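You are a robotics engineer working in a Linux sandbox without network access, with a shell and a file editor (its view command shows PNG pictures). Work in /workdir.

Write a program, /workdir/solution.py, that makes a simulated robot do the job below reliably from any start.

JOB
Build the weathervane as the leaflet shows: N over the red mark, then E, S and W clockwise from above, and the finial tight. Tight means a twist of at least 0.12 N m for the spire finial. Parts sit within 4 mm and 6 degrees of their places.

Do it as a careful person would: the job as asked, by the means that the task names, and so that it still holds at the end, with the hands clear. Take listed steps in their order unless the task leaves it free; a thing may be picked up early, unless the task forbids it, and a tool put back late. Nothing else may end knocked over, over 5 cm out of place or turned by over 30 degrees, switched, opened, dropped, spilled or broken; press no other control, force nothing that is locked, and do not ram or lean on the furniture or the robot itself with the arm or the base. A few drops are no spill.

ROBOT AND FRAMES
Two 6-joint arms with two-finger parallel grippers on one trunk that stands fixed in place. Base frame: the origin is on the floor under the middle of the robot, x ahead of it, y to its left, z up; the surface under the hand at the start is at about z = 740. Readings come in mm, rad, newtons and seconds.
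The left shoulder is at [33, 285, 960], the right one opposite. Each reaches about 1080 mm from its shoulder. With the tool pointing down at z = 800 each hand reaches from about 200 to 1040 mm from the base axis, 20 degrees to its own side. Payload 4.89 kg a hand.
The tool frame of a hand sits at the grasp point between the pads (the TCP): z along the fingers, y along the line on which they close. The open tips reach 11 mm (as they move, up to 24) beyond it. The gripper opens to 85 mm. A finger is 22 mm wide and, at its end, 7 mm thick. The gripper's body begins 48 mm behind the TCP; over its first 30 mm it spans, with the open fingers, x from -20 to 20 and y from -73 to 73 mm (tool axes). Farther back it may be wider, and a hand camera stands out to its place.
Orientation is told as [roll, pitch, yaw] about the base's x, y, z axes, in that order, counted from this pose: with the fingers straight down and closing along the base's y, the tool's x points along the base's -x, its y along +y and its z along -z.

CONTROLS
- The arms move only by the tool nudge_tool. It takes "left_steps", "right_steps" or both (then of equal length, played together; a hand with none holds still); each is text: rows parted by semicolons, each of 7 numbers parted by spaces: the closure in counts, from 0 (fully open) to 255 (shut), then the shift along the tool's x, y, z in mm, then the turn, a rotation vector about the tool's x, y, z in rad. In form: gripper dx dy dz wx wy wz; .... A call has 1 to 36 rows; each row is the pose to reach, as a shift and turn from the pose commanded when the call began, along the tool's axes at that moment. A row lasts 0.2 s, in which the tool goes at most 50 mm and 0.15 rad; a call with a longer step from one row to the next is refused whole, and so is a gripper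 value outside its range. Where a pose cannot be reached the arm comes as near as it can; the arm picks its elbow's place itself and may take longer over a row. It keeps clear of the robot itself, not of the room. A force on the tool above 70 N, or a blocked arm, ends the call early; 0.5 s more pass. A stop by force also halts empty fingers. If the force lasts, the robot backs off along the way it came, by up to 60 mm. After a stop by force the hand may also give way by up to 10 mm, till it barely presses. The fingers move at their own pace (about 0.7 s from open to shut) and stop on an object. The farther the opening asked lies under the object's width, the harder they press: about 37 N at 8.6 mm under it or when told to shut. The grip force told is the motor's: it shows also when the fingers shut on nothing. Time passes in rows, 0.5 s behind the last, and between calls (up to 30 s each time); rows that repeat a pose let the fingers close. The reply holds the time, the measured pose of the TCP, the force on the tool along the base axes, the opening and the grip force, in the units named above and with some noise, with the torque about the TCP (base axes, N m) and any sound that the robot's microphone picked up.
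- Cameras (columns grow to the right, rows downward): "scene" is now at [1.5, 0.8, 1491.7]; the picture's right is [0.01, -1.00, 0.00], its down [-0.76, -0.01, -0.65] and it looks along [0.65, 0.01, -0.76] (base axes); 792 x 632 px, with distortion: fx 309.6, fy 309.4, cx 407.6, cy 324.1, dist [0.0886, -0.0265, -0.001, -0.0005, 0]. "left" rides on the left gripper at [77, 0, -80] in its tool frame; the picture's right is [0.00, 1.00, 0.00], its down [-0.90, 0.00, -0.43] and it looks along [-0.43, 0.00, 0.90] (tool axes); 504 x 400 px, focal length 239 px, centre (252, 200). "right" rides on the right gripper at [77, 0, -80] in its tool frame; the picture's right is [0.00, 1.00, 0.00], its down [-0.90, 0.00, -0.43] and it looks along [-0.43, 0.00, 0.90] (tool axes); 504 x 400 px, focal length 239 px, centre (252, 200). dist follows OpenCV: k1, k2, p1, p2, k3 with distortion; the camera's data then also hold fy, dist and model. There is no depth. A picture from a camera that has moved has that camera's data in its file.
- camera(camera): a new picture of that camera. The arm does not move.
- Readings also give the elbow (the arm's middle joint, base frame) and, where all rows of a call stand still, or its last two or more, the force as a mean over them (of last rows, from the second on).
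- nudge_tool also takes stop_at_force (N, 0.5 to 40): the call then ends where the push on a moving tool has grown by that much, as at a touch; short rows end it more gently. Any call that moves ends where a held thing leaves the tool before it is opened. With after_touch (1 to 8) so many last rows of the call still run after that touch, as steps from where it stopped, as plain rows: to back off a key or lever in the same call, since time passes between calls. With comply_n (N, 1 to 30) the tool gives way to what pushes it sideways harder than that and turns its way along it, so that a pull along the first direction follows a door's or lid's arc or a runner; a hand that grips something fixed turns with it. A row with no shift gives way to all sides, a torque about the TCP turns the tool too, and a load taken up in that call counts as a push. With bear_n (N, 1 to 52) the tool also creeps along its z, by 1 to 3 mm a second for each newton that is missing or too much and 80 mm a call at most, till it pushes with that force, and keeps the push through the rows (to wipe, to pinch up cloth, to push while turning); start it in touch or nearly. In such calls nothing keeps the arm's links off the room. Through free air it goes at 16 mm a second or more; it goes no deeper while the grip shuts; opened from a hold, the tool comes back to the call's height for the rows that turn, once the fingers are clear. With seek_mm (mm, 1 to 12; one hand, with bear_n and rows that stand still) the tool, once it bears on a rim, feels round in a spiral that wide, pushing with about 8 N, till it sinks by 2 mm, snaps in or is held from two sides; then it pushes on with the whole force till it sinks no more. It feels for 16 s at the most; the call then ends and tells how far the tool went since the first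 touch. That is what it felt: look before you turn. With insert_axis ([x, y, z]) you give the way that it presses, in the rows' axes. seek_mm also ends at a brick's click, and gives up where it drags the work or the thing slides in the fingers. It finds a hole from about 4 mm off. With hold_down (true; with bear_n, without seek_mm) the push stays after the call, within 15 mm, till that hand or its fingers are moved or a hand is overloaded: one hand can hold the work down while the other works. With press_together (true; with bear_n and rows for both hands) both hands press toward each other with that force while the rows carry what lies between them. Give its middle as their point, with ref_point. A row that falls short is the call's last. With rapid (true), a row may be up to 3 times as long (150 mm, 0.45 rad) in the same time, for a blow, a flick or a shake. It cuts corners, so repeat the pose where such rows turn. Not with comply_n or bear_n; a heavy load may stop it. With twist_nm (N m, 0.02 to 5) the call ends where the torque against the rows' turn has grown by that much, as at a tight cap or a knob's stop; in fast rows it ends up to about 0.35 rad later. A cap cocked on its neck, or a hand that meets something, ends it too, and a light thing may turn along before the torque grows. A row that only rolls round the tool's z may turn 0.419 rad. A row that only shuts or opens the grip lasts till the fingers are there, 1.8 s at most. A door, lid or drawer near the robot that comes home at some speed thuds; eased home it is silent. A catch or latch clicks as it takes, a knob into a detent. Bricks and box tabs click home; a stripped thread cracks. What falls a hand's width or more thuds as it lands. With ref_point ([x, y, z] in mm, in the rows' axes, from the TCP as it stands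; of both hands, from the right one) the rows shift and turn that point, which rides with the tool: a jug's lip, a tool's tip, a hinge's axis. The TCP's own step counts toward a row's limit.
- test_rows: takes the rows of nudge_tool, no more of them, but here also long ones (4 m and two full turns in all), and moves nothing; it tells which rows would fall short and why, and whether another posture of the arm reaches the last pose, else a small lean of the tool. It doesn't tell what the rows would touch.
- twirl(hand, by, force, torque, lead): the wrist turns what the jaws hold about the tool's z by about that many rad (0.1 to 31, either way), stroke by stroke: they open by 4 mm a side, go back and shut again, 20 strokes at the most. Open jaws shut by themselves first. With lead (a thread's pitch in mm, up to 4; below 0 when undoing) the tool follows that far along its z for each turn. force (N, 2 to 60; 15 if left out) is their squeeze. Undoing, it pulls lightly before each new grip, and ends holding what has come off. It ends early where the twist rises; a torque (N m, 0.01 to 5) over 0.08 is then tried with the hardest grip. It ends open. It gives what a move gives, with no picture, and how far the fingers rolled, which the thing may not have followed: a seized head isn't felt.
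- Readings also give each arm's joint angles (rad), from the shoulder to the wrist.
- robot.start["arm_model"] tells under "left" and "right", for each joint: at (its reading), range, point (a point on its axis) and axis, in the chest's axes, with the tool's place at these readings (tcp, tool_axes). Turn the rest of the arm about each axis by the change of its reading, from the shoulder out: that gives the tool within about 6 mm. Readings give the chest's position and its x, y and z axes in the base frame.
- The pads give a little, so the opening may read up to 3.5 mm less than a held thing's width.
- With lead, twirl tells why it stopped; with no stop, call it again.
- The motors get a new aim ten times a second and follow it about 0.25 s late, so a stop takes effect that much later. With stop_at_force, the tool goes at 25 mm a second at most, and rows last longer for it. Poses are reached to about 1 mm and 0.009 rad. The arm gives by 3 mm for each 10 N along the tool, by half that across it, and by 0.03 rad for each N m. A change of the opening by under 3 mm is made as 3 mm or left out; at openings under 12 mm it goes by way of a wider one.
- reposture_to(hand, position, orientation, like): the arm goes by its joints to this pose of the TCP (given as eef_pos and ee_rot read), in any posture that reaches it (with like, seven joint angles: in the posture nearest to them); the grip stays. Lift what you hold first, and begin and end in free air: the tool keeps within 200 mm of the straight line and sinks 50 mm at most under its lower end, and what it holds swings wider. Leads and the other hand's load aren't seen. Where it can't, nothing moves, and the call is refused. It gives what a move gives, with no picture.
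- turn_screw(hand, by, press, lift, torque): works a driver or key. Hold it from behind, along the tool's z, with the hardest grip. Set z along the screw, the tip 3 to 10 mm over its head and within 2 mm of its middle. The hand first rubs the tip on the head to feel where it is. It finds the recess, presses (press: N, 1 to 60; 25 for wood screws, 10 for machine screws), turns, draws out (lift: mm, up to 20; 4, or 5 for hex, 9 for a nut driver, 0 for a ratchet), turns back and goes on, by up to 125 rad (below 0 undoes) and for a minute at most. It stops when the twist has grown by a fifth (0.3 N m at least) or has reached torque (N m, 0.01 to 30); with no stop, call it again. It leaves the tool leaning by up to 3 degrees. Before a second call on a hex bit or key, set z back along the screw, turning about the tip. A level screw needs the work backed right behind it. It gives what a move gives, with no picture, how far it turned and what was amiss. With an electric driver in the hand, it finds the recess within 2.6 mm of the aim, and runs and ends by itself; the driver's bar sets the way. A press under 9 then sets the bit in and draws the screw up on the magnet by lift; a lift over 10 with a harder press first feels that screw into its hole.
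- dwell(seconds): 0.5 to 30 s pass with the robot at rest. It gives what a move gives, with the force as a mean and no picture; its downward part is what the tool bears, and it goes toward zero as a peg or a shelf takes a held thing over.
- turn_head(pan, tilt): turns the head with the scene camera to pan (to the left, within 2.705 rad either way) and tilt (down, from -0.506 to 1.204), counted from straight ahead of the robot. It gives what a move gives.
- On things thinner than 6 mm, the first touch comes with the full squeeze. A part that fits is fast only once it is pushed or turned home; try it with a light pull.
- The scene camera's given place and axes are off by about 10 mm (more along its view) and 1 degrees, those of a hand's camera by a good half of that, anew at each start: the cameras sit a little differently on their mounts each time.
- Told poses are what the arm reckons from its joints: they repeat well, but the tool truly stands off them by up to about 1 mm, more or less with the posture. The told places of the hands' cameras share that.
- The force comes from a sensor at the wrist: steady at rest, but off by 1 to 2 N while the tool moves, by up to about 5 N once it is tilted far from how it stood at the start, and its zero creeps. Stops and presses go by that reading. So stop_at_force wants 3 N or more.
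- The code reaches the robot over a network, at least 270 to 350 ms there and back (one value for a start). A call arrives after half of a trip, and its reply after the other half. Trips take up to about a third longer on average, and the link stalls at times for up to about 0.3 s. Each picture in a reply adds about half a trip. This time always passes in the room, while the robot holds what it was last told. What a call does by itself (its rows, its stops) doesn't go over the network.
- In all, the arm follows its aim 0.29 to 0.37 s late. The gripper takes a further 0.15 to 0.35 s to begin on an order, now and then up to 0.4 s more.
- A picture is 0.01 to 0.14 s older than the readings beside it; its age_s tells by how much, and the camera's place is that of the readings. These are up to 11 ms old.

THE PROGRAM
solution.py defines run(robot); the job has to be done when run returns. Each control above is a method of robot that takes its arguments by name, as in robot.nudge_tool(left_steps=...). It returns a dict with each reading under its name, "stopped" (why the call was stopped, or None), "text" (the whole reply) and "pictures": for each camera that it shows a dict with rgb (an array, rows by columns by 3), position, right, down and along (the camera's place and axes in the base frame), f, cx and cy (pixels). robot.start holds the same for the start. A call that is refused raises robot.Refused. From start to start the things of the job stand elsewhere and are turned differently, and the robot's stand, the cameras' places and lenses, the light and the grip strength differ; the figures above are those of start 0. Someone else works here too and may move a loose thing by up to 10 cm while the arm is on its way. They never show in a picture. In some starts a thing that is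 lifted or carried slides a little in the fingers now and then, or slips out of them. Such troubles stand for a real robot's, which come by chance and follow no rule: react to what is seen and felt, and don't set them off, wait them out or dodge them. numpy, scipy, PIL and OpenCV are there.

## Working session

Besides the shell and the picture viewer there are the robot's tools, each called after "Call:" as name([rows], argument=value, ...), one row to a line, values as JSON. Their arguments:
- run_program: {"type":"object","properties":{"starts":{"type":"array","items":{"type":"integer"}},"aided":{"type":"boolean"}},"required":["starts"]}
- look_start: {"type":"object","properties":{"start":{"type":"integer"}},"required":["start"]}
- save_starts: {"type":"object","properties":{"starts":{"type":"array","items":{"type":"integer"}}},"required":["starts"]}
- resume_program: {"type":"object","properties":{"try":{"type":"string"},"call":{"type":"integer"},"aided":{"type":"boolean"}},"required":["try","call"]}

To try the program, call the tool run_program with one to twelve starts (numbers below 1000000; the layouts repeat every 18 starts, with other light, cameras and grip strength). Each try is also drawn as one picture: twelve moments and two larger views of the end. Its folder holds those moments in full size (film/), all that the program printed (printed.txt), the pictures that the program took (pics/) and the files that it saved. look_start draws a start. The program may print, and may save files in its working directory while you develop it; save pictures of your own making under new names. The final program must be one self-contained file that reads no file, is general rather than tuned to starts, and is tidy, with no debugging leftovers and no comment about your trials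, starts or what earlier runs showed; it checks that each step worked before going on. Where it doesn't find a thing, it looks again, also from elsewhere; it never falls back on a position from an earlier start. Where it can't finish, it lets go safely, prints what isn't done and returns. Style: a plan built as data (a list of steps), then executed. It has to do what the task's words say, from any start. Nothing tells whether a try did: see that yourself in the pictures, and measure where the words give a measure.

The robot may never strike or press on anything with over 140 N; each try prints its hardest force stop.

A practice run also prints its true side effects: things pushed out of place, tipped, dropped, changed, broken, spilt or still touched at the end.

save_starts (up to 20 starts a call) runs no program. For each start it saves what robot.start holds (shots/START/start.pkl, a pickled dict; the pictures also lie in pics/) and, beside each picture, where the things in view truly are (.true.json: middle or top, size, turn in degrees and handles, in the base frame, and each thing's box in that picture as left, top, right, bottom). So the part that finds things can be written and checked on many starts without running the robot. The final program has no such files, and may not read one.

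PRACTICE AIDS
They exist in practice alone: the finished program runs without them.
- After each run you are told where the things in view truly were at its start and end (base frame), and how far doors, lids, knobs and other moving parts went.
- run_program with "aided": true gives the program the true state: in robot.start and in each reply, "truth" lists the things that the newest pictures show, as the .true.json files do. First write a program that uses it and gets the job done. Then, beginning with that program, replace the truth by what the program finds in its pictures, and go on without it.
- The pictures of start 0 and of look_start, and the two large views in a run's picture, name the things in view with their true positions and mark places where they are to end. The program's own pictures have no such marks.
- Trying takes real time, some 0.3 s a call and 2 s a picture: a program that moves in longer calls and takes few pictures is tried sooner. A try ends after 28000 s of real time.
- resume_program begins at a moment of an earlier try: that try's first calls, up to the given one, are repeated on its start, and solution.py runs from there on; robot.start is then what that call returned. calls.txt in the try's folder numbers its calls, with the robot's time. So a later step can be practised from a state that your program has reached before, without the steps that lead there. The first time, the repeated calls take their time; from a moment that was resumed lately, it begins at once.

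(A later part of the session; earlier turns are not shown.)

```bash
cd /workdir/dev && cat s8_job.py s0_dev.py build.py m2.sh ld.py res.py c2.py
```

```text
# ---------------------------------------------------------------- the job

Step = namedtuple("Step", "part on place entry twist", defaults=[0])
Move = namedtuple("Move", "cost arm grip frame")

SOCKET = shift(SOCKET_OUT, 0, SOCKET_TOP)
PLAN = [
    Step("large globe", "foot", shift(z=50), MAST_TOP - 50),
    Step("hub", "foot", shift(z=102), MAST_TOP - 102),
    Step("N", "hub", turn("z", 0) @ SOCKET, 20),
    Step("E", "hub", turn("z", -90) @ SOCKET, 20),
    Step("S", "hub", turn("z", 180) @ SOCKET, 20),
    Step("W", "hub", turn("z", 90) @ SOCKET, 20),
    Step("small globe", "foot", shift(z=128), MAST_TOP - 128),
    Step("ring", "foot", shift(z=164), MAST_TOP - 164),
    Step("arrow", "foot", shift(z=176), MAST_TOP - 176),
    Step("finial", "foot", shift(z=210.4), MAST_TOP - 210.4, twist=0.2),
]
PITCH = 1.5


class Builder(Scout):
    """Carries out the steps of the plan."""

    def __init__(self, robot):
        super().__init__(robot)
        self.active = self.arms[0]
        self.used = Counter()
        self.tight = False

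    # ------------------------------------------------------------ planning

    def seat(self, step):
        return self.bench.frames[step.on] @ step.place if step.on else step.place

    def seated(self, step, height=3.0):
        """Whether the part was last seen in its place, or no more than so much above it."""
        seat, frame, middle = self.seat(step), self.bench.frames[step.part], SHAPES[step.part].middle
        error = carried(frame, middle) - carried(seat, middle)
        askew = min(difference(seat @ other, frame)[1] for other in symmetries(step.part))
        return np.linalg.norm(error[:2]) < 3.5 and -3.5 < error[2] < height and (askew < 6 or step.part in ROUND)

    def places(self, step):
        """The step itself, then stopovers: places from which the part can be taken to it with a new grip."""
        yield step
        if step.part in LETTERS:
            vacant = [other.place for other in PLAN if other.part in LETTERS and other.part not in self.bench.mounted]
            stopovers = [step._replace(place=place @ turn("z", yaw)) for place in vacant for yaw in (0, 90, -90)]
        elif step.part == "arrow":
            stopovers = [step._replace(place=step.place @ turn("z", yaw)) for yaw in range(45, 360, 45)]
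        else:
            stopovers = [Step(step.part, None, shift(*spot), 10) for spot in self.bench.free_spots()]
        yield from (stopover for stopover in stopovers if self.best_move(step, self.seat(stopover)))

    def hover_height(self, step):
        return MAST_TOP - 102 + 15 if step.part in LETTERS else step.entry + (8 if step.twist else 12)

    def best_seat(self, arm, obstacles, step, grip, limit=np.inf):
        """The cost of putting the part down with this grip and the pose that it then has; none if it cannot be done."""
        def tightness(tool):
            path = [backed(arm.hand, tool, back) for back in (0, 25, 50)]
            path += [shift(z=z) @ tool for z in np.linspace(self.hover_height(step), 0, 10, endpoint=False)]
            return obstacles.tightness(arm.hand, path, opening(grip.width) - 4)

        if step.twist and (angle_between(-grip.tool[:3, 2], UP) > 4 or np.linalg.norm(grip.tool[:2, 3]) > 2.5):
            return limit, None
        return easiest(arm.hand, [self.seat(step) @ other for other in symmetries(step.part)], grip, tightness, limit)

    def best_move(self, step, start):
        """The arm and grip that best bring the part from a pose to the step's place; None if there are none."""
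        name, best = step.part, Move(np.inf, None, None, None)
        frames = [start @ other for other in symmetries(name)]
        for arm in self.arms:
            obstacles = self.obstacles(arm, parking(self.other(arm).hand)[0], [name])
            for number, grip in enumerate(grips(name)):
                def tightness(tool):
                    path = [tool @ shift(z=-z) for z in (0, 15, 30, 55)] + [shift(z=z) @ tool for z in (20, 45)]
                    return (obstacles.tightness(arm.hand, path, opening(grip.width))
                            + obstacles.tightness(arm.hand, [tool], grip.width) / 2)

                cost = grip.cost + 5 * self.used[name, arm.hand, number]
                taking, frame = easiest(arm.hand, frames, grip, tightness, best.cost - cost)
                if frame is not None:
                    putting, seat = self.best_seat(arm, obstacles, step, grip, best.cost - cost - taking)
                    if seat is not None:
                        best = Move(cost + taking + putting, arm, number, frame)
        return best if best.arm else None

    # ------------------------------------------------------------ taking a part

    def identify(self, step):
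        """Inspects the step's part, making sure of a letter by reading it; returns the views."""
        name, frames = step.part, self.bench.frames
        for _ in LETTERS:
            if name not in frames:
                break
            if not self.seated(step, 10):
                move = self.best_move(step, frames[name])
                self.active = move.arm if move else self.arms[int(frames[name][1, 3] < 0)]
            views = self.inspect(self.active, name)
            letter = name in LETTERS and read_letter(frames[name], views)
            if not letter or letter in (name, *self.bench.mounted):
                return views
            swapped = {letter: frames.pop(name), name: frames.pop(letter, None)}
            frames.update({key: frame for key, frame in swapped.items() if frame is not None})
        raise Trouble(f"the {name} was not found")

    def take(self, step, views):
        """Picks the part up so that it can go to its place, or else to a stopover."""
        name = step.part
        move = next(filter(None, (self.best_move(place, self.bench.frames[name]) for place in self.places(step))), None)
        if move is None:
            raise Trouble(f"there is no grip for the {name}")
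        arm, grip = move.arm, grips(name)[move.grip]
        note("move", name, arm.hand, move.cost, move.grip, "slant %.0f" % angle_between(-grip.tool[:3, 2], UP))  # dev
        self.used[name, arm.hand, move.grip] += 1
        self.active = arm
        self.park(self.other(arm))
        arm.set_gap(opening(grip.width))
        if not self.travel(arm, [move.frame @ grip.tool @ shift(z=-55)]):
            raise Trouble(f"there is no way to the {name}")
        view = self.view(arm)
        seen, merit = self.bench.refine(name, move.frame, [view])
        note("before", merit, np.array(difference(seen, move.frame)))  # dev
        if merit < FAIR / 2 or difference(seen @ shift(*SHAPES[name].middle), move.frame @ shift(*SHAPES[name].middle))[0] > 6:
            raise Trouble(f"the {name} has moved")
        frame = levelled(name, self.bench.refine(name, move.frame, views + [view])[0])
        note("final", np.array(difference(frame, move.frame)), against(name, frame))  # dev
        self.grasp(arm, name, frame, grip)
        self.view(arm)

    def grasp(self, arm, name, frame, grip):
        """Goes in, grips and lifts; lets go and backs out if any of that fails."""
        outside, inside = arm.aim, frame @ grip.tool
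        if not arm.line(inside, stop_at_force=8):
            held = inverse(arm.tool) @ frame
            arm.set_gap(0)
            note("gap", arm.gap, unscrew(inverse(arm.aim) @ arm.tool) * [1, 1, 1, 57, 57, 57], arm.force)  # dev
            if abs(arm.gap - grip.width) < 3:
                arm.load, arm.width = Thing(SHAPES[name], held), arm.gap
                del self.bench.frames[name]
                on_mast = np.linalg.norm((frame - self.bench.frames["foot"])[:2, 3]) < 10
                lift = TABLE + MAST_TOP + 15 - frame[2, 3] if on_mast else 45
                if not arm.line(shift(z=lift) @ inside, 15, stop_at_force=20):
                    return
                arm.line(inside, stop_at_force=8)
                arm.load, self.bench.frames[name] = None, frame
            arm.set_gap(opening(grip.width))
        arm.line(outside, stop_at_force=15)
        raise Trouble(f"the {name} could not be picked up")

    # ------------------------------------------------------------ putting it on

    def hold_turn(self, arm, step):
        """The turn of the held part at the step's place that suits the present grip; None if none does."""
        obstacles = self.obstacles(arm, parking(self.other(arm).hand)[0])
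        seat = self.best_seat(arm, obstacles, step, Grip(0, inverse(arm.load.frame), arm.width))[1]
        return None if seat is None else inverse(self.seat(step)) @ seat

    def sight(self, arm, step):
        """Measures the held part and what it goes on, in one view."""
        views = [self.view(arm)]
        if step.on:
            self.bench.update("foot", views, (1.5, 1.5, 0.1, 0.01, 0.01, 0.3))
        if step.on == "hub":
            self.bench.enter("hub", self.bench.refine("hub", self.bench.frames["hub"], views,
                                                      slack=(0.3, 0.3, 0.2, 0.5, 0.5, 1.5))[0])
            note("hub", against("hub", self.bench.frames["hub"]))  # dev

    def put(self, arm, step):
        """Brings the held part over the step's place, lowers it and lets go."""
        name = step.part

        def above(height):
            return shift(z=height) @ self.seat(step) @ other @ inverse(arm.load.frame)

        note("put", "direct" if any(step is s for s in PLAN) else "STOPOVER %s %.0f" % (step.place[:3, 3], heading(step.place[:3, 0])))  # dev
        self.park(self.other(arm))
        for _ in range(4):
            other = self.hold_turn(arm, step)
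            if other is None or not self.travel(arm, [above(self.hover_height(step))]):
                raise Trouble(f"there is no way to the place of the {name}")
            self.sight(arm, step)
            if max(difference(arm.aim, above(self.hover_height(step)))) < 4:
                break
        else:
            raise Trouble(f"the {name} does not stay put in the fingers")
        hover = above(self.hover_height(step))
        arm.line(hover)
        try:
            if arm.line(above(step.entry + 8), stop_at_force=8):
                raise Trouble(f"the {name} met something above its place")
            if name in LETTERS:
                self.sight(arm, step)
            arm.line(above(step.entry + 4))
            self.lower(arm, above(0), step.entry + 3 if step.twist else 6)
        except Trouble:
            arm.line(shift(z=(hover - arm.aim)[2, 3]) @ arm.aim, stop_at_force=25)
            raise
        arm.load = None
        self.bench.enter(name, self.seat(step))
        if step.twist:
            self.tighten(arm, step)
        arm.set_gap(opening(arm.width) - 4)
        arm.line(backed(arm.hand, arm.aim, 50), stop_at_force=15)

    def lower(self, arm, home, within):
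        """Lowers the held part till it bears on something no higher than so much above the tool's home pose."""
        free, depth = arm.rest(), 2.5
        for attempt in range(5):
            stopped = arm.line(shift(z=-depth) @ home, 3, stop_at_force=11)
            height = (arm.tool - home)[2, 3]
            note("lower", bool(stopped), arm.force - free, (arm.tool - home)[:3, 3])  # dev
            if height < within and (stopped or (arm.rest() - free)[2] > 3):
                return
            if not stopped:
                depth += 2
            elif attempt % 2:
                arm.play([arm.aim] * 2, bear_n=9, seek_mm=4, insert_axis=list(-arm.aim[2, :3]))
                note("seek", arm.readings["text"][:300])  # dev
                arm.aim = pose(home[:3, :3], arm.tool[:3, 3])
                home = shift(*(arm.tool - home)[:2, 3]) @ home
        raise Trouble("the part does not go home")

    def tighten(self, arm, step):
        for _ in range(6):
            arm.readings = arm.robot.twirl(hand=arm.hand, by=12, torque=step.twist, lead=PITCH)
            note("twirl", arm.readings["stopped"], "|", arm.readings["text"][:400], arm.tool[:3, 3], arm.force, arm.gap)  # dev
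            if arm.readings["stopped"]:
                break
        arm.aim = arm.tool
        self.tight = True

    # ------------------------------------------------------------ the steps

    def carry_out(self, step):
        """Goes on from whatever state the part is in till it is seen in its place."""
        misses = troubles = 0
        for _ in range(20):
            try:
                arm = self.active
                if arm.load:
                    places = islice(self.places(step), int(misses > 1), None)
                    place = next((p for p in places if self.hold_turn(arm, p) is not None), None)
                    misses += 1
                    if place is None:
                        raise Trouble(f"the {step.part} cannot be put down")
                    self.put(arm, place)
                    continue
                views = self.identify(step)
                if self.seated(step):
                    self.bench.enter(step.part, self.seat(step))
                    self.bench.mounted.append(step.part)
                    return
                misses = 0
                self.take(step, views)
            except Trouble as trouble:
                print(f"Fitting the {step.part}: {trouble}")
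                note("TROUBLE", trouble)  # dev
                troubles += 1
                if troubles > 3:
                    break
                self.take_stock()
        raise Trouble(f"the {step.part} could not be fitted")


def run(robot):
    builder = Builder(robot)
    try:
        builder.survey(0)
        for step in PLAN:
            builder.carry_out(step)
        for arm in builder.arms:
            builder.park(arm)
    except Trouble as trouble:
        print("Not done:", trouble)

import pickle, time, re, base64
np.set_printoptions(precision=1, suppress=True, linewidth=200)
VERBOSE = False
TRUTH = {}
LOG = []
SHOTS = []
NAMES={'foot':'weathervane foot','large globe':'large globe','hub':'compass hub','small globe':'small globe','ring':'nylon bearing ring','arrow':'wind arrow','N':'north arm','E':'east arm','S':'south arm','W':'west arm','finial':'spire finial','globe board':'globe board','letter board':'letter board','leaflet':'weathervane leaflet'}
def note(*a):
    t = ' '.join('%.2f' % x if isinstance(x, (float, np.floating)) else str(x) for x in a)
    LOG.append(t)
    with open('log.txt', 'a') as f: f.write('[%d] %s\n' % (len(SHOTS) - 1, t))
def keep(arm, reply):
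    TRUTH.update({t['name']: t for t in reply.get('truth') or []})
    p = dict(reply['pictures'][arm.hand]); p.update(hand=arm.hand, tool=arm.tool, gap=arm.gap, tag='', truth=dict(TRUTH), correction=arm.camera.correction, tone=arm.camera.tone, load=arm.load and arm.load.frame, frames=dict(DEV['builder'].bench.frames), table=DEV['builder'].bench.table, mounted=list(DEV['builder'].bench.mounted))
    p['rgb'] = None
    SHOTS.append(p)
    with open('shots.pkl', 'ab') as f: pickle.dump(p, f)
DEV = {}
def against(n, f):
    t = TRUTH.get(NAMES[n])
    if not t: return '%s@%s' % (n, f[:3, 3])
    P = SHAPES[n].points; c = (P.min(0) + P.max(0)) / 2
    return '%s d%s tilt %.0f/%d yaw %.1f' % (n, carried(f, c) - t['centre'], angle_between(f[:3, 2], UP), t['tilt'], wrapped(heading(f[:3, 0]) - t['yaw'], 90 if n == 'hub' else 360) if n not in GLOBES + ('ring', 'finial') else 0)

import sys,glob,re
final='final' in sys.argv
fs=sorted(glob.glob('/workdir/dev/s[1-9]_*.py'))
parts=[open(f).read().strip('\n') for f in fs]
if not final: parts.insert(1,open('/workdir/dev/s0_dev.py').read())
s='\n\n\n'.join(parts)+'\n'
if final: s=''.join(l for l in s.splitlines(True) if not l.rstrip().endswith('# dev'))
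for a in sys.argv[1:]:
    if a.endswith('.py'): s+='\n\n'+open(a).read()
open('/workdir/solution.py','w').write(s); compile(s,'solution.py','exec'); print(len(s.splitlines()),'lines')
#!/bin/bash
# m2.sh L1 L2 ...: mock runs, two at a time
cd /workdir/dev; printf '%s\n' "$@" | OMP_NUM_THREADS=1 OPENBLAS_NUM_THREADS=1 xargs -P2 -I{} sh -c 'python mock.py {} $HOOK > /tmp/o{}.txt 2>&1'
for l in "$@"; do tail -n 4 /tmp/o$l.txt; done
# load solution + a Builder restored from a shot of a mock or real run: b=restore('/tmp/m6',78)
import os,glob; os.chdir('/tmp')
exec(open('/workdir/solution.py').read())
def note(*a): print(*a)
def loadshots(d):
    S=[];f=open(d+'/shots.pkl','rb')
    try:
        while 1: S.append(pickle.load(f))
    except EOFError: pass
    return S
def restore(d,i):
    p=loadshots(d)[i]
    class R: start=pickle.load(open('/workdir/shots/5/start.pkl','rb'))
    b=Builder(R); b.bench.frames=dict(p['frames']); b.bench.table=np.array(p['table']); b.bench.mounted=list(p['mounted']); b.floor=TABLE; b.p=p
    return b
"""python res.py RUN CALL [extra.py]: builds solution.py so that it resumes after a camera call of that run"""
import sys,glob,pickle,base64,subprocess
r=glob.glob(f'/workdir/runs/{sys.argv[1]}*')[0]; call=int(sys.argv[2]); S=[]; f=open(r+'/shots.pkl','rb')
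try:
    while 1: S.append(pickle.load(f))
except EOFError: pass
n=sum(1 for l in open(r+'/calls.txt') if 'camera' in l and int(l.split()[0])<=call)
allc=sum(1 for l in open(r+'/calls.txt') if 'camera' in l); n-=allc-len(S)
last={p['hand']:p for p in S}; p=S[min(n,len(S)-1)] if len(sys.argv)>4 else S[n-1]
st=dict(frames=p['frames'],table=p.get('table',[[250,-660],[1070,656.]]),mounted=p.get('mounted',[]),cams={h:(last[h]['correction'],last[h]['tone']) for h in last},load=p['load'],hand=p['hand'])
open('/tmp/state.py','w').write(f'''STATE=pickle.loads(base64.b64decode({base64.b64encode(pickle.dumps(st))!r}))
def restore(self):
    self.bench.frames=dict(STATE['frames']); self.bench.table=np.array(STATE['table']); self.bench.mounted=list(STATE['mounted']); self.floor=TABLE
    for a in self.arms:
        if a.hand in STATE['cams']: a.camera.correction,a.camera.tone=STATE['cams'][a.hand]
        a.closure=255 if a.readings[a.hand+'_grip_force']>5 else int(np.clip(round(255*(1-a.gap/85)),0,255))
Builder.survey=restore
''')
print(r,'shot',n-1,st['mounted']); subprocess.run(['python','/workdir/dev/build.py','/tmp/state.py']+sys.argv[3:4])
import pickle,sys,os,time
D_='/workdir/dev/'
exec(''.join(open(D_+f).read() for f in ('s1_geometry.py','s2_shapes.py','s3_vision.py','s4_arm.py')+(('s5_world.py',) if os.path.exists(D_+'s5_world.py') else ())))
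np.set_printoptions(precision=2,suppress=True,linewidth=170)
NAMES={'foot':'weathervane foot','large globe':'large globe','hub':'compass hub','small globe':'small globe','ring':'nylon bearing ring','arrow':'wind arrow','N':'north arm','E':'east arm','S':'south arm','W':'west arm','finial':'spire finial','globe board':'globe board','letter board':'letter board','leaflet':'weathervane leaflet'}
CAL=pickle.load(open('/workdir/dev/cal.pkl','rb'))
def loadall(r,cal=True):
    D=pickle.load(open(r+'/data.pkl','rb')); cams={h:Camera() for h in SIDE}; V=[]
    for p in D:
        v=View(p,cams[p['hand']],p['tool'][:3,3],p['gap']); v.tag=p['tag']; v.side=p['hand']; v.truth=p.get('truth'); v.rgb=p['rgb']; V.append(v)
    for h in cams:
        if cal: cams[h].correction=CAL[r][0][h]
        cams[h].balance([v for v in V if v.side==h and v.tag=='survey'])
    return V,CAL[r][1],cams
def overlay(v,scene,sc=4,crop=None,pad=12,size=None,draw=True,others=()):
    Os=[v.outline(Thing(*t),[x for x in scene if x is not t]+list(others)) for t in scene]; Os=[o for o in Os if o]
    P=np.vstack([o.pixels for o in Os]) if Os else np.array([[252,200.]])
    if crop is None:
        c=(P.min(0)+P.max(0))/2; r=(P.max(0)-P.min(0)).max()/2+pad; crop=np.r_[c-r,c+r]
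    if size: sc=size/(crop[2]-crop[0])
    W,H=int(round((crop[2]-crop[0])*sc)),int(round((crop[3]-crop[1])*sc))
    M=np.array([[-sc,0,crop[2]*sc],[0,-sc,crop[3]*sc]],float)
    im=cv2.warpAffine(v.smooth[:,:,::-1].astype(np.uint8),M,(W,H),flags=cv2.INTER_CUBIC)
    if draw:
      for q in P@M[:,:2].T+M[:,2]: cv2.circle(im,(int(round(q[0])),int(round(q[1]))),0 if sc<3 else 1,(255,255,0),-1)
    return im
def sheet(ims,cols,out='/tmp/a.png'):
    H=max(i.shape[0] for i in ims);W=max(i.shape[1] for i in ims)
    ims=[np.pad(i,((0,H-i.shape[0]),(0,W-i.shape[1]),(0,0))) for i in ims]
    while len(ims)%cols: ims.append(ims[0]*0)
    cv2.imwrite(out,np.vstack([np.hstack(ims[i:i+cols]) for i in range(0,len(ims),cols)]))
COL=np.array([(60,100,150),(0,80,255),(0,255,255),(0,255,0),(255,0,255),(255,0,0),(255,255,255),(255,200,100),(0,110,0)])
def painted(v): return (np.einsum('phw,pc->hwc',v.paints,COL).clip(0,255)*(0.4+0.6*v.open[...,None])).astype(np.uint8)[::-1,::-1]
import glob,json
def shots(r):
    r=glob.glob(f'/workdir/runs/{r}*')[0]; S=[];f=open(r+'/shots.pkl','rb')
    try:
        while 1: S.append(pickle.load(f))
    except EOFError: pass
    ps=[p for p in sorted(glob.glob(r+'/pics/*.png'),key=lambda p:int(os.path.basename(p).split('_')[0])) if not os.path.basename(p).startswith('000_') and 'scene' not in p]
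    ps=ps[len(ps)-len(S):]
    last={p['hand']:p for p in S}; cams={h:Camera() for h in SIDE}
    for h in last: cams[h].correction=last[h]['correction']; cams[h].tone=last[h]['tone']
    class L:
        def __len__(s): return len(S)
        def __getitem__(s,i):
            if isinstance(i,slice): return [s[k] for k in range(*i.indices(len(S)))]
            p=dict(S[i],rgb=cv2.imread(ps[i])[:,:,::-1]); v=View(p,cams[p['hand']],p['tool'][:3,3],p['gap']); v.p=p; v.frames=p['frames']; v.name=os.path.basename(ps[i]); return v
    return L()
def full(v,extra=(),sc=1,crop=(0,0,504,400)): return overlay(v,[(SHAPES[n],f) for n,f in v.frames.items()]+list(extra),sc,crop)
```

```bash
cd /workdir/dev && cat mock.py; ls ../runs; ls ../shots | head -30; cat ../runs/015_start5/log.txt | tail -60
```

```text
"""Kinematic stand-in for the robot: python mock.py LAYOUT"""
import sys,os,json,time
L=int(sys.argv[1]); os.makedirs(f'/tmp/m{L}',exist_ok=True); os.chdir(f'/tmp/m{L}')
for f in ('log.txt','shots.pkl'):
    if os.path.exists(f): os.remove(f)
exec(open('/workdir/solution.py').read())
import glob
TT={}
for f in glob.glob(f'/workdir/shots/{L}/pics/*.true.json'):
    j=json.load(open(f)); TT.update({t['name']:t for t in (j if isinstance(j,list) else j['things'])})
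TT.setdefault('weathervane leaflet',dict(centre=[1096,-311,873],yaw=-104,tilt=0))
if 'letter board' not in TT:
    ls=[TT[NAMES[n]] for n in LETTERS]; c=np.mean([t['centre'] for t in ls],0); TT['letter board']=dict(centre=c-turn('z',ls[0]['yaw'])[:3,0]*3.7,yaw=ls[0]['yaw'],tilt=0)
def truepose(n,t):
    if n in FLAT: return shift(*t['centre'][:2],740)@turn('z',t['yaw'])
    P=SHAPES[n].points; c=(P.min(0)+P.max(0))/2
    f=shift(*t['centre'])@turn('z',t['yaw'])
    if n=='hub' and t['tilt']>3:
        b=truepose('globe board',TT['globe board']); loc=carried(inverse(b),t['centre']); d=np.array([np.sign(loc[0]),0,0]) if abs(loc[0])/102>abs(loc[1])/125 else np.array([0,np.sign(loc[1]),0]); a=np.radians(t['tilt'])
        f=pointed(f,UP*np.cos(a)+b[:3,:3]@d*np.sin(a))
    elif n!='arrow': f=f@turn('y',t['tilt'])
    return f@shift(*-c)
def rgb(u,v,l): return np.array([130,125,105])*np.exp([l+u,l,l-v])
COLS=dict(wood=rgb(.13,.17,-.2),copper=rgb(.38,.26,-.55),brass=rgb(.13,.5,-.4),green=rgb(-.52,.05,-.4),red=rgb(1.1,0,-.9),dark=rgb(0,-.08,-1.1),white=rgb(0,-.06,.3),steel=rgb(-.06,-.1,-.45),paper=rgb(0,-.08,.3),hole=rgb(0,0,-2))
class Refused(Exception): pass
class Mock:
    Refused=Refused
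    def __init__(s):
        s.start=pickle.load(open(f'/workdir/shots/{L}/start.pkl','rb')); s.r=dict(s.start); s.calls=0; s.pics=0; s.rows=0
        s.T={h:pose(Rotation.from_euler('xyz',s.r[h+'_ee_rot']).as_matrix(),s.r[h+'_eef_pos'])@turn('y',180) for h in SIDE}; s.gap={h:85. for h in SIDE}; s.held={}
        s.P={n:truepose(n,TT[k]) for n,k in NAMES.items() if k in TT}; s.hook=None
        if len(s.P)<14: print('missing',set(NAMES)-set(s.P))
        c=np.array([t['centre'] for t in TT.values()]); s.left=max(540,c[:,1].max()+130); s.back=max(1040,TT['weathervane leaflet']['centre'][0]+130)
    def reply(s,stopped=None):
        s.calls+=1
        for h in SIDE: s.r.update({h+'_eef_pos':s.T[h][:3,3].copy(),h+'_ee_rot':Rotation.from_matrix((s.T[h]@turn('y',180))[:3,:3]).as_euler('xyz'),h+'_finger_gap':s.gap[h],h+'_wrist_force':[0,0,0],h+'_ft_torque':[0,0,0],h+'_grip_force':37*(h in s.held)})
        return dict(s.r,stopped=stopped,text=str(stopped))
    def dwell(s,**k): return s.reply()
    def twirl(s,hand,**k):
        n=s.held.pop(hand,(None,))[0]; s.gap[hand]=31; s.P['finial'][2,3]=950.4; return dict(s.reply('the twist rose'),text='the twist rose: tight')
    def nudge_tool(s,left_steps=None,right_steps=None,**k):
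        h='left' if left_steps else 'right'; T0=s.T[h]; rows=[np.array(r.split(),float) for r in (left_steps or right_steps).split(';')]; s.rows+=len(rows)
        for r in rows:
            T=T0@screw(r[1:]); d,a=difference(T,s.T[h]); assert d<=50.01 and a<=8.6,(d,a); assert arm_skeleton(h,T),'reach'
            g=85*(1-r[0]/255)
            if h in s.held and g>s.gap[h]: del s.held[h]
            if h not in s.held:
                s.gap[h]=g
                if g<1:
                    for n,f in s.P.items():
                        if n in FLAT: continue
                        q=carried(inverse(T)@f,SHAPES[n].surface); q=q[(abs(q[:,0])<11)&(abs(q[:,1])<45)&(q[:,2]>-15)&(q[:,2]<22)]
                        if len(q): s.held[h]=(n,inverse(T)@f); s.gap[h]=np.ptp(q[:,1])
            s.T[h]=T
            if h in s.held:
                n,f=s.held[h]; s.P[n]=T@f
                st=[p for p in PLAN if p.part==n][0]; seat=s.P['foot']@shift(z=102*(st.on=='hub'))@st.place@shift(z=7*(n=='finial')); d=(s.P[n]-seat)[:3,3]
                if np.hypot(*d[:2])>5: d=np.array([0,0,carried(s.P[n],SHAPES[n].points)[:,2].min()-738])
                if d[2]<0: s.T[h]=shift(z=-d[2])@T; s.P[n]=s.T[h]@f; return s.reply('touch')
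            if s.hook: s.hook(s,h)
        return s.reply()
    def camera(s,camera):
        s.pics+=1; F=s.T[camera]@MOUNT; p=dict(rgb=np.zeros((400,504,3)),position=F[:3,3],right=F[:3,0],down=F[:3,1],along=F[:3,2],f=238.7,cx=252,cy=200)
        c=Camera(); c.correction=screw(np.array([2,-3,5,.005,-.004,.003])); v=View(p,c,s.T[camera][:3,3],s.gap[camera]); px=np.stack(np.meshgrid(np.arange(504),np.arange(400)),2); rays=v.rays(px.reshape(-1,2)).reshape(400,504,3); eye=v.frame[:3,3]
        g=eye+rays*((740-eye[2])/np.minimum(rays[...,2:],-1e-3)); on=(g[...,0]<s.back)&(g[...,0]>s.back-850)&(g[...,1]<s.left)&(g[...,1]>s.left-1300)
        im=np.where(on[...,None],rgb(0,0,0),rgb(-.03,-.1,-.3)); Z=np.full((400,504),np.inf)
        hand=Shape([Solid(c,'dark') for c in box_corners(hand_boxes(s.gap[camera])[[6,7,8,11,12,13]])])
        for sh,f in [(SHAPES[n],f) for n,f in s.P.items()]+[(hand,s.T[camera])]:
            e=carried(inverse(f),eye)
            for so in sh.solids:
                l=carried(inverse(v.frame)@f,so.points)
                if l[:,2].max()<10: continue
                m=np.zeros((400,504),np.uint8); cv2.fillConvexPoly(m,cv2.convexHull(v.project(l).round().astype(np.int32)),1); m=cv2.dilate(m,np.ones((3,3)))>0
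                if not m.any(): continue
                rr=rays[m]@f[:3,:3]; d=so.entry(e,rr); ok=d<Z[m]
                if not ok.any(): continue
                q=e+rr[ok]*d[ok,None]; col=np.tile(COLS[so.paint],(len(q),1))
                if so.paint=='paper': col[(q[:,0]%40<3)|(q[:,2]%40<3)]*=0.5
                i,j=np.nonzero(m); Z[i[ok],j[ok]]=d[ok]; im[i[ok],j[ok]]=col
        p['rgb']=cv2.GaussianBlur(im,(0,0),.7).clip(0,255).astype(np.uint8); cv2.imwrite('%03d.png'%(s.pics-1),p['rgb'][::-1,::-1,::-1])
        tr=[]
        for n,f in s.P.items():
            P=SHAPES[n].points; tr.append(dict(name=NAMES[n],centre=carried(f,(P.min(0)+P.max(0))/2),yaw=heading(f[:3,0]),tilt=angle_between(f[:3,2],UP)))
        return dict(pictures={camera:p},truth=tr)
m=Mock(); t=time.time()
if len(sys.argv)>2: exec(open(sys.argv[2]).read())
run(m); print(L,'calls',m.calls,'rows',m.rows,'pics',m.pics,'%.0fs'%(time.time()-t),'off',[round(float(np.linalg.norm((m.P[p.part]-m.P[p.on]@p.place if p.on=='foot' else m.P[p.part]-m.P['foot']@shift(z=102)@p.place)[:3,3])),1) for p in PLAN])
002_start5
003_start5
004_start5
005_start0
005_start6
006_start6
007_start6
008_start19
008_start20
008_start25
008_start27
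008_start30
008_start31
008_start34
008_start35
009_start5
010_start5
011_start5
012_start5
013_start5
014_start5
015_start3
015_start5
0
1
10
11
12
13
14
15
16
17
2
3
4
5
6
7
8
9
[25] update 0.79 [0.9 1.2] hub d[-0.2  0.1  0.7] tilt 1/0 yaw 0.1
[25] move hub left 20.74 13.38 slant 35 90
[26] update 0.78 [0.6 0.4] hub d[-0.1  0.2  0.6] tilt 0/0 yaw 0.2
[26] gap 77.20 [0.4 0.1 0.2 0.  0.3 0. ] [-0.8  1.5 -0.6]
[27] load 0.85 0.78 [ 0.2 -0.  -1.   0.  -0.6 -0. ]
[28] load 0.79 0.81 [ 1.7  0.   1.7 -0.   3.4  0. ]
[28] foot 0.78 [ 0.1  0.1 -0. ] foot d[-0.   0.7 -0.4] tilt 0/0 yaw 0.3
[28] left stop row 14: the force  [-1.7  0.3 -3.5] [-2.   1.9 -1. ]
[28] lower [-0.2  2.8  1.3] [0.2 0.6 0.9] [-22. -24.  10.]
[29] update 0.67 [1.4 0.7] hub d[0.1 1.6 1. ] tilt 1/0 yaw 0.2
[31] update 0.70 [1.3 1.3] N d[ 1.3  1.9 -0.1] tilt 2/2 yaw 0.2
[31] letter [89 27 28 36]
[31] move N right 39.06 4.33 slant 10 0
[32] update 0.63 [0.1 0.1] N d[ 1.3  1.9 -0.2] tilt 2/2 yaw 0.2
[32] gap 11.90 [ 0.1  0.2  0.1 -0.1  0.  -0.1] [-0.2 -0.2  0. ]
[33] load 0.48 0.64 [-0.2  0.7  0.1  0.1  0.3 -0.3]
[34] load 0.41 0.00 [-0.   0.1 -0.   0.   0.  -0. ]
[34] foot 0.80 [0.1 0.7 0. ] foot d[ 0.1  1.4 -0.4] tilt 0/0 yaw 0.4
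[34] lower [-3.7 -0.6  7.3] [-0.2 -0.1  0.4] [-14.  18.   1.]
[35] update 0.00 [0.6 1.2] N d[-0.5  1.  -0.9] tilt 1/3 yaw 0.3
[35] the N is not where it was
[37] update 0.74 [1.4 1.2] E d[ 1.2  1.  -1.1] tilt 2/2 yaw -0.2
[37] letter [24 74 54 16]
[37] move E right 43.25 4.33 slant 10 0
[38] update 0.70 [0.  0.3] E d[ 1.2  1.  -1.2] tilt 2/2 yaw -0.1
[38] gap 11.90 [ 0.1 -0.2 -0.   0.2  0.1  0.1] [0.  0.4 0.1]
[39] load 0.56 0.82 [-0.3  0.2 -0.   0.   0.3 -0.2]
[40] load 0.37 0.00 [-0.   0.   0.  -0.   0.2 -0. ]
[40] foot 0.67 [0.4 0.1 0. ] foot d[ 0.5  1.5 -0.4] tilt 0/0 yaw 0.5
[40] lower [-0.4 -2.2  9.2] [ 0.4 -0.2  0.7] [5. 4. 4.]
[41] update 0.00 [0.5 1.5] E d[ 0.5  1.3 -1.1] tilt 1/3 yaw 1.4
[41] the E is not where it was
[43] update 0.75 [1.8 2. ] S d[ 1.4  1.3 -1.5] tilt 2/2 yaw 0.2
[43] letter [30 55 69 19]
[43] move S right 48.11 4.33 slant 10 0
[44] update 0.67 [0.3 0.5] S d[ 1.5  1.3 -1.7] tilt 2/2 yaw 0.3
[44] gap 11.90 [ 0.  -0.3  0.1  0.2 -0.  -0.1] [0.4 0.1 0.2]
[45] load 0.75 0.69 [-0.6  0.3 -0.2 -0.  -0.1 -0.2]
[46] load 0.65 0.51 [-0. -0. -0. -0. -0.  0.]
[46] foot 0.52 [ 0.1 -0.6 -0. ] foot d[ 0.6  1.  -0.4] tilt 0/0 yaw 0.7
[46] lower [-0.7 -1.   8. ] [ 0.2 -0.1  0.4] [-12.   3.   0.]
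[47] update 0.08 [1.3 2.3] S d[ 1.3  0.  -0.2] tilt 2/2 yaw 0.3
[47] the S is not where it was
[49] update 0.72 [1.6 1.5] W d[ 0.9  1.5 -1.1] tilt 2/2 yaw 0.6
[49] letter [42 13 15 90]
[49] move W right 44.46 4.33 slant 10 0
[50] update 0.65 [0.1 0.2] W d[ 0.9  1.5 -1.1] tilt 2/2 yaw 0.7
[50] gap 11.90 [-0.1 -0.2 -0.2 -0.1 -0.1 -0.2] [ 0.   0.1 -0.6]
[51] load 0.56 0.75 [-0.5  0.4 -0.1  0.   0.2 -0.2]
[52] load 0.60 0.26 [-0.1  0.1  0.   0.   0.1  0. ]
[52] foot 0.73 [-0.9  0.2  0. ] foot d[-0.3  1.2 -0.4] tilt 0/0 yaw 0.7
[52] lower [-0.2 -2.2  8. ] [ 0.3 -0.4  0.2] [-22.  15.   2.]
[53] update 0.00 [0.7 0.5] W d[-0.4  1.4 -1.6] tilt 0/2 yaw 0.4
[53] the W is not where it was
[55] update 0.85 [1.8 2. ] small globe d[ 0.   0.  -1.1] tilt 1/0 yaw 0.0
[55] move small globe left 32.74 3.75 slant 30 60
[56] update 0.82 [1.1 2.2] small globe d[-0.  -0.  -0.9] tilt 2/0 yaw 0.0
[56] gap 38.30 [-0.   0.1 -0.2 -0.  -0.1 -0.1] [-1.5  1.8 -0.3]
[57] load 0.89 0.81 [-0.2  0.1 -0.   0.   0.4 -0. ]
[57] no way left [ 463.8   31.1 1002. ]
```

View /workdir/start0/pics/000_scene.png

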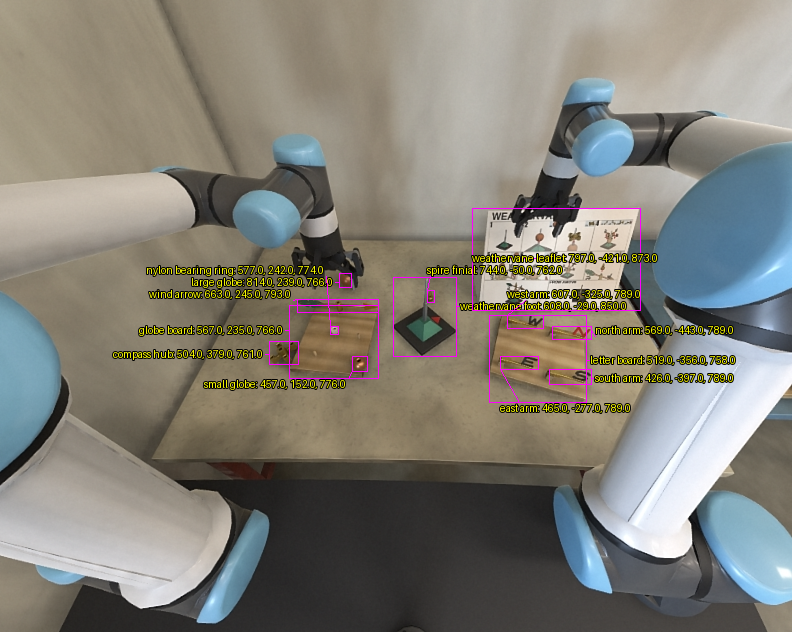

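```bash
cd /workdir/dev && python build.py
```

```text
1632 lines
```

Call:
run_program(starts=[5], aided=true)

```text
start 5: the program ran to its end; ended at 592 s after 256 calls; force stops 0; side effects: none; picture: runs/016_start5/film.png
truly, at the start (base frame, mm): weathervane foot middle [469.0, 27.0, 850.0], turned 13.0 degrees; large globe middle [802.0, 355.0, 766.0], turned 96.0 degrees; compass hub middle [750.0, 62.0, 753.0], turned 136.0 degrees; small globe middle [640.0, 63.0, 758.0], turned -95.0 degrees; nylon bearing ring middle [605.0, 308.0, 774.0], turned -88.0 degrees; wind arrow middle [689.0, 322.0, 793.0], turned -88.0 degrees; north arm middle [636.0, -362.0, 789.0], turned -79.0 degrees; east arm middle [465.0, -267.0, 789.0], turned -79.0 degrees; south arm middle [489.0, -390.0, 789.0], turned -79.0 degrees; west arm middle [613.0, -240.0, 789.0], turned -79.0 degrees; spire finial middle [665.0, -14.0, 762.0], turned 160.0 degrees; letter board middle [550.0, -310.0, 758.0], turned -79.0 degrees; globe board middle [595.0, 300.0, 766.0], turned -88.0 degrees; weathervane leaflet middle [900.0, -260.0, 873.0], turned -102.0 degrees
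truly, at the end (base frame, mm): weathervane foot middle [469.0, 27.0, 850.0], turned 13.0 degrees; large globe middle [470.0, 27.0, 816.0], turned -172.0 degrees; compass hub middle [469.0, 27.0, 855.0], turned 103.0 degrees; small globe middle [640.0, 63.0, 758.0], turned -95.0 degrees; nylon bearing ring middle [605.0, 308.0, 774.0], turned -88.0 degrees; wind arrow middle [689.0, 322.0, 793.0], turned -88.0 degrees; north arm middle [537.0, 43.0, 875.0], turned 13.0 degrees; east arm middle [486.0, -40.0, 875.0], turned -77.0 degrees; south arm middle [326.0, -19.0, 745.0], turned 119.0 degrees; west arm middle [613.0, -240.0, 789.0], turned -79.0 degrees; spire finial middle [665.0, -14.0, 762.0], turned 160.0 degrees; letter board middle [550.0, -309.0, 758.0], turned -79.0 degrees; globe board middle [595.0, 300.0, 766.0], turned -88.0 degrees
Fitting the S: the part left the fingers
Fitting the S: the S is not where it was
Fitting the S: there is no grip for the S
Fitting the S: there is no grip for the S
Not done: the S could not be fitted
```

```bash
cd /workdir/runs/016_start5 && cat log.txt
```

```text
[5] find ['foot'] [0.3] ['foot d[-8.1  7.7 -0.3] tilt 0/0 yaw 0.0']
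[5] find ['leaflet'] [0.4] ['leaflet d[ 0.2 -2.5 -0.6] tilt 0/0 yaw 0.3']
[5] table [ 250. -660. 1070.  656.]
[11] calibrate right 6 0.91 [ 1.3 -2.1 -9.9 -0.4  0.4 -0.2] foot d[ 0.2  1.7 -0.2] tilt 0/0 yaw 0.5
[17] calibrate left 6 0.92 [-2.1  2.9  1.4 -0.4 -0.4 -0.7] foot d[ 0.3  0.4 -0.2] tilt 0/0 yaw 0.4
[17] find ['leaflet'] [0.5] ['leaflet d[ 2.7  0.5 -0.3] tilt 0/0 yaw 0.4']
[17] find ['globe board'] [0.8] ['globe board d[-0.   0.7 -6.8] tilt 0/0 yaw 0.3']
[17] find ['letter board'] [0.8] ['letter board d[0.4 0.6 0. ] tilt 0/0 yaw 0.0']
[17] find ['arrow'] [0.5] ['arrow d[ 0.1 -0.1 -0.2] tilt 2/2 yaw 0.3']
[17] find ['N', 'E', 'S', 'W'] [0.5 0.6 0.5 0.6] ['W d[-0.1  1.1 -0.2] tilt 3/2 yaw 0.2', 'E d[ 0.5  0.5 -0.5] tilt 2/2 yaw 0.1', 'N d[0.8 1.5 0.7] tilt 2/2 yaw 0.1', 'S d[ 0.6  0.6 -1.4] tilt 3/2 yaw -0.1']
[17] find ['hub'] [0.6] ['hub d[0.1 1.1 1.3] tilt 1/0 yaw 0.1']
[17] find ['large globe'] [0.8] ['large globe d[-0.4  1.   0.9] tilt 3/0 yaw 0.0']
[17] find ['small globe'] [0.7] ['small globe d[0.  0.9 0.6] tilt 1/0 yaw 0.0']
[17] find ['finial'] [0.8] ['finial d[0.1 1.  1.4] tilt 1/0 yaw 0.0']
[17] find ['ring'] [0.7] ['ring d[-0.9 -0.1  1.9] tilt 3/0 yaw 0.0']
[19] update 2 0.88 [2.9 5.5] large globe d[ 0.1  0.4 -0.1] tilt 2/0 yaw 0.0
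[19] bore 1.14 0.92
[19] update 2 0.88 [0.4 1. ] large globe d[ 0.1  0.4 -0.1] tilt 3/0 yaw 0.0
[19] move large globe left 13.74 8 slant 52
[20] before 0.92 [1.4 1.4]
[20] final [0.2 0.8] large globe d[ 0.1  0.3 -0. ] tilt 0/0 yaw 0.0
[20] gap 54.30 [-0.2  0.5 -0.2 -0.1 -0.1  0.1] [-0.2 -0.1  0.1]
[21] load 0.60 [ 1.   0.7 -0.5  0.   1.5  0. ]
[21] put direct
[22] load 0.58 [ 0.2  0.2 -0.7  0.  -0.2 -0. ]
[22] update 1 0.61 [0.3 0. ] foot d[ 0.4  0.7 -0.2] tilt 0/0 yaw 0.4
[22] left stop row 20: the force  [ 2.2 -0.5 -2.1] [-1.3  2.1  0.3]
[22] lower True [-0.2  0.2  1.5] [ 0.4 -0.4  0.5]
[24] update 2 0.54 [0.8 1.6] large globe d[ 0.1  0.7 -0.2] tilt 1/0 yaw 0.0
[26] update 2 0.81 [0.6 1.3] hub d[-0.1  0.3  1.4] tilt 1/0 yaw 0.2
[26] move hub left 20.75 8 slant 35
[27] before 0.81 [1.6 0.3]
[27] final [0. 0.] hub d[-0.1  0.3  0. ] tilt 0/0 yaw 0.2
[27] gap 77.20 [ 0.3  0.1 -0.1  0.   0.1  0.1] [-1.   1.1 -0.7]
[28] load 0.58 [ 0.1  0.1 -0.9  0.  -0.4  0. ]
[28] put direct
[29] load 0.62 [ 0.7  0.   1.  -0.   1.7  0. ]
[29] update 1 0.59 [0.3 0. ] foot d[ 0.1  0.5 -0.2] tilt 0/0 yaw 0.4
[29] lower False [-1.4  0.8  7.7] [-0.1  0.7  0.7]
[31] update 2 0.75 [0.7 1.2] hub d[-0.2  0.4  0.7] tilt 1/0 yaw 0.3
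[33] update 2 0.72 [1.2 0.9] N d[ 1.5  1.8 -0.2] tilt 2/2 yaw 0.3
[33] letter [89 27 27 35]
[33] move N right 38.54 3 slant 10
[34] before 0.49 [1.1 1. ]
[34] final [0.2 0.2] N d[ 1.6  1.8 -0.3] tilt 2/2 yaw 0.2
[34] gap 11.90 [ 0.1 -0.1 -0.2  0.1 -0.  -0.1] [ 0.2  0.9 -0.5]
[35] load 0.43 [-0.9  0.5  0.7  0.   1.6 -0.2]
[35] put direct
[36] load 0.56 [-0.3  0.1  0.8 -0.   1.  -0. ]
[36] update 1 0.72 [1.2 0. ] foot d[-0.   1.7 -0.3] tilt 0/0 yaw 0.4
[36] hub hub d[-0.   1.8  0. ] tilt 0/0 yaw 0.4
[37] load 0.00 [-0. -0. -0.  0. -0.  0.]
[37] update 1 0.66 [0.4 0. ] foot d[-0.   1.4 -0.2] tilt 0/0 yaw 0.4
[37] hub hub d[-0.1  1.5  0.1] tilt 0/0 yaw 0.4
[37] lower False [ 1.9 -0.3  7.2] [0.6 0.5 0.4]
[39] update 2 0.76 [1.8 2.3] N d[-0.1  1.2  0.3] tilt 3/3 yaw 0.2
[39] letter [83 34 29 30]
[41] update 2 0.78 [1.8 0.8] E d[ 1.5  1.4 -1.7] tilt 2/2 yaw 0.1
[41] letter [23 74 54 16]
[41] move E right 45.39 3 slant 10
[42] before 0.58 [1.2 1.3]
[42] final [0.2 0.2] E d[ 1.4  1.3 -1.5] tilt 2/2 yaw 0.0
[42] gap 11.90 [-0.1  0.1  0.  -0.   0.1 -0. ] [-0.2  0.   0.1]
[43] load 0.41 [-0.7  0.5 -0.3  0.1 -0.1 -0.1]
[43] put direct
[44] load 0.55 [-0.1  0.4  0.5 -0.   0.8 -0.2]
[44] update 1 0.65 [0.6 0. ] foot d[ 0.2  1.9 -0.2] tilt 0/0 yaw 0.4
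[44] hub hub d[0.2 1.9 0.1] tilt 0/1 yaw 0.6
[45] load 0.00 [ 0.  0.  0.  0.  0. -0.]
[45] update 1 0.53 [0.8 0.1] foot d[ 0.9  1.5 -0.3] tilt 0/0 yaw 0.5
[45] hub hub d[0.8 1.6 0.2] tilt 1/1 yaw 0.6
[45] lower False [-1.8 -1.9  7.9] [-0.1  0.1  0.5]
[47] update 2 0.75 [1.3 2.6] E d[ 0.   1.3 -0.9] tilt 3/3 yaw 0.4
[47] letter [27 83 57 14]
[49] update 2 0.69 [1.8 1.2] S d[ 1.4  1.5 -2.3] tilt 2/2 yaw 0.2
[49] letter [28 54 67 19]
[49] move S right 49.29 3 slant 10
[50] before 0.50 [1.5 3.7]
[50] final [0.2 0.3] S d[ 1.4  1.4 -2.2] tilt 2/2 yaw 0.2
[50] gap 11.90 [-0.   0.2  0.1  0.1  0.  -0.1] [-0.7 -0.3  0. ]
[50] right LOST 0.00 [ 486.6 -370.6  839.7] stopped in row 5 (right hand): the held thing left the tool; the commanded pose is now the measured one
[50] TROUBLE the part left the fingers
[56] check 0.74 foot d[0.6 1.3 0.1] tilt 0/0 yaw 0.4
[56] check 0.65 leaflet d[ 2.2  0.8 -0.2] tilt 0/0 yaw 0.3
[56] check 0.83 globe board d[-0.   0.5 -7. ] tilt 0/0 yaw 0.3
[56] check 0.75 letter board d[ 0.8  1.  -0.2] tilt 0/0 yaw 0.0
[56] check 0.58 arrow d[ 0.4 -0.2 -0.4] tilt 2/2 yaw 0.3
[56] check 0.57 W d[ 0.2  0.9 -0.1] tilt 2/2 yaw 0.1
[56] check 0.74 small globe d[0.2 1.  0.4] tilt 6/0 yaw 0.0
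[56] check 0.73 finial d[0.3 1.2 1.5] tilt 1/0 yaw 0.0
[56] check 0.57 ring d[-0.5  0.   1.8] tilt 2/0 yaw 0.0
[56] find ['S'] [0.5] ['S d[0.6 0.5 0.6] tilt 2/2 yaw 1.3']
[58] update 2 0.73 [1.7 3.7] S d[ 0.4  1.5 -1.9] tilt 2/2 yaw 0.2
[58] letter [30 55 69 21]
[58] move S right 49.60 1 slant 0
[59] before 0.60 [1.2 1.7]
[59] final [0.3 0.3] S d[ 0.6  1.5 -2.1] tilt 2/2 yaw 0.3
[59] gap 11.90 [-0.3  0.   0.3  0.1  0.1  0. ] [-0.3  0.5 -0.3]
[60] load 0.55 [-1.   0.7 -0.1  0.1  0.2 -0.4]
[60] put direct
[61] load 0.59 [-0.5  0.1  0.3 -0.  -0.4  0. ]
[61] update 1 0.56 [0.3 0. ] foot d[ 0.7  1.7 -0.3] tilt 0/0 yaw 0.5
[61] hub hub d[0.5 1.7 0.2] tilt 1/2 yaw 1.0
[62] load 0.33 [-0.  -0.  -0.2  0.  -0.3  0. ]
[62] update 1 0.37 [0.6 0.1] foot d[ 0.6  1.2 -0.2] tilt 0/0 yaw 0.6
[62] hub hub d[0.4 1.  0.2] tilt 1/2 yaw 0.5
[62] right stop row 6: the force  [ -0.1  -0.2 -18.6] [-2.1  0.7  0.8]
[62] lower True [-3.   0.1  1.7] [-0.   0.1 16.1]
[62] right stop row 5: the force  [ -0.1   0.1 -16.5] [ 0.5  0.6 -1.4]
[62] lower True [-0.4  0.  -0.5] [-0.  -0.2 14. ]
[62] right stop row 2: it sank and bears again, or is held from two sides [-7.1  0.1 21.4] [0.8 0.5 1.2]
[62] seek clock: 476.2
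left_eef_pos: [450.4, 460.0, 1179.7]
left_ee_rot: [0.0, 0.003, 0.002]
left_wrist_force: [-0.8, 0.3, 0.2]
left_mean force: [-0.99, 0.52, 0.14]
left_ft_torque: [-0.07, -0.11, 0.0]
left_finger_gap: 85.3
left_grip_force: 0.2
left_joint angles: [-0.45, -0.283, 0.0, 1.716, 1.429, 1.573, -0.44
[62] right stop  [-0.1  0.2 -0. ] [ 0.4  0.7 -1.2]
[62] lower True [-0.5  0.1 -0.3] [-0.1 -0.2 -2.5]
[64] update 2 0.02 [2.8 5.9] S d[ 76.6  32.6 129.2] tilt 6/90 yaw 74.2
[64]   other 0.04 [ 28.4 102.9] S d[98.7 67.5 87.9] tilt 97/90 yaw -18.3
[64]   other 0.01 [ 26.4 134.6] S d[131.8  39.2 108. ] tilt 33/90 yaw -149.7
[64]   other 0.07 [ 12.2 167.2] S d[94.5 49.6 95.9] tilt 153/90 yaw 36.8
[64] TROUBLE the S is not where it was
[70] check 0.71 foot d[0.5 1.  0.1] tilt 0/0 yaw 0.4
[70] check 0.66 leaflet d[ 2.5  0.6 -0.2] tilt 0/0 yaw 0.3
[70] check 0.81 globe board d[-0.3  0.3 -7. ] tilt 0/0 yaw 0.3
[70] check 0.71 letter board d[ 0.9  0.3 -0.2] tilt 0/0 yaw 0.1
[70] check 0.56 arrow d[ 0.3 -0.4 -0.7] tilt 2/2 yaw 0.4
[70] check 0.56 W d[0.2 1.4 0.3] tilt 3/2 yaw -0.0
[70] check 0.73 small globe d[0.2 0.9 0.8] tilt 6/0 yaw 0.0
[70] check 0.77 finial d[0.4 1.3 1.9] tilt 1/0 yaw 0.0
[70] check 0.59 ring d[-0.8 -0.1  1.9] tilt 1/0 yaw 0.0
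[70] check 0.20 S d[ 76.9  31.3 129.6] tilt 0/90 yaw 74.6
[70] find ['S'] [0.5] ['S d[1.4 0.9 0.8] tilt 93/90 yaw 0.9']
[72] update 2 0.68 [1.2 1.9] S d[1.5 1.5 0. ] tilt 91/90 yaw 1.0
[72] letter [24 47 58 18]
[72] TROUBLE there is no grip for the S
[78] check 0.73 foot d[0.6 0.9 0.1] tilt 0/0 yaw 0.4
[78] check 0.64 leaflet d[ 2.4  0.8 -0.2] tilt 0/0 yaw 0.3
[78] check 0.90 globe board d[-0.3  0.4 -7.1] tilt 0/0 yaw 0.4
[78] check 0.70 letter board d[ 1.   0.3 -0.1] tilt 0/0 yaw 0.0
[78] check 0.58 arrow d[ 0.2 -0.2 -0.8] tilt 2/2 yaw 0.3
[78] check 0.58 W d[0.2 1.1 0.1] tilt 2/2 yaw 0.2
[78] check 0.72 small globe d[-0.   0.9  0.5] tilt 7/0 yaw 0.0
[78] check 0.78 finial d[0.1 1.3 1.6] tilt 1/0 yaw 0.0
[78] check 0.63 ring d[-0.7  0.   1.1] tilt 2/0 yaw 0.0
[78] check 0.46 S d[1.7 0.8 0. ] tilt 98/90 yaw 0.8
[80] update 2 0.67 [0.  0.2] S d[1.5 1.5 0. ] tilt 91/90 yaw 0.9
[80] letter [24 47 59 18]
[80] TROUBLE there is no grip for the S
```

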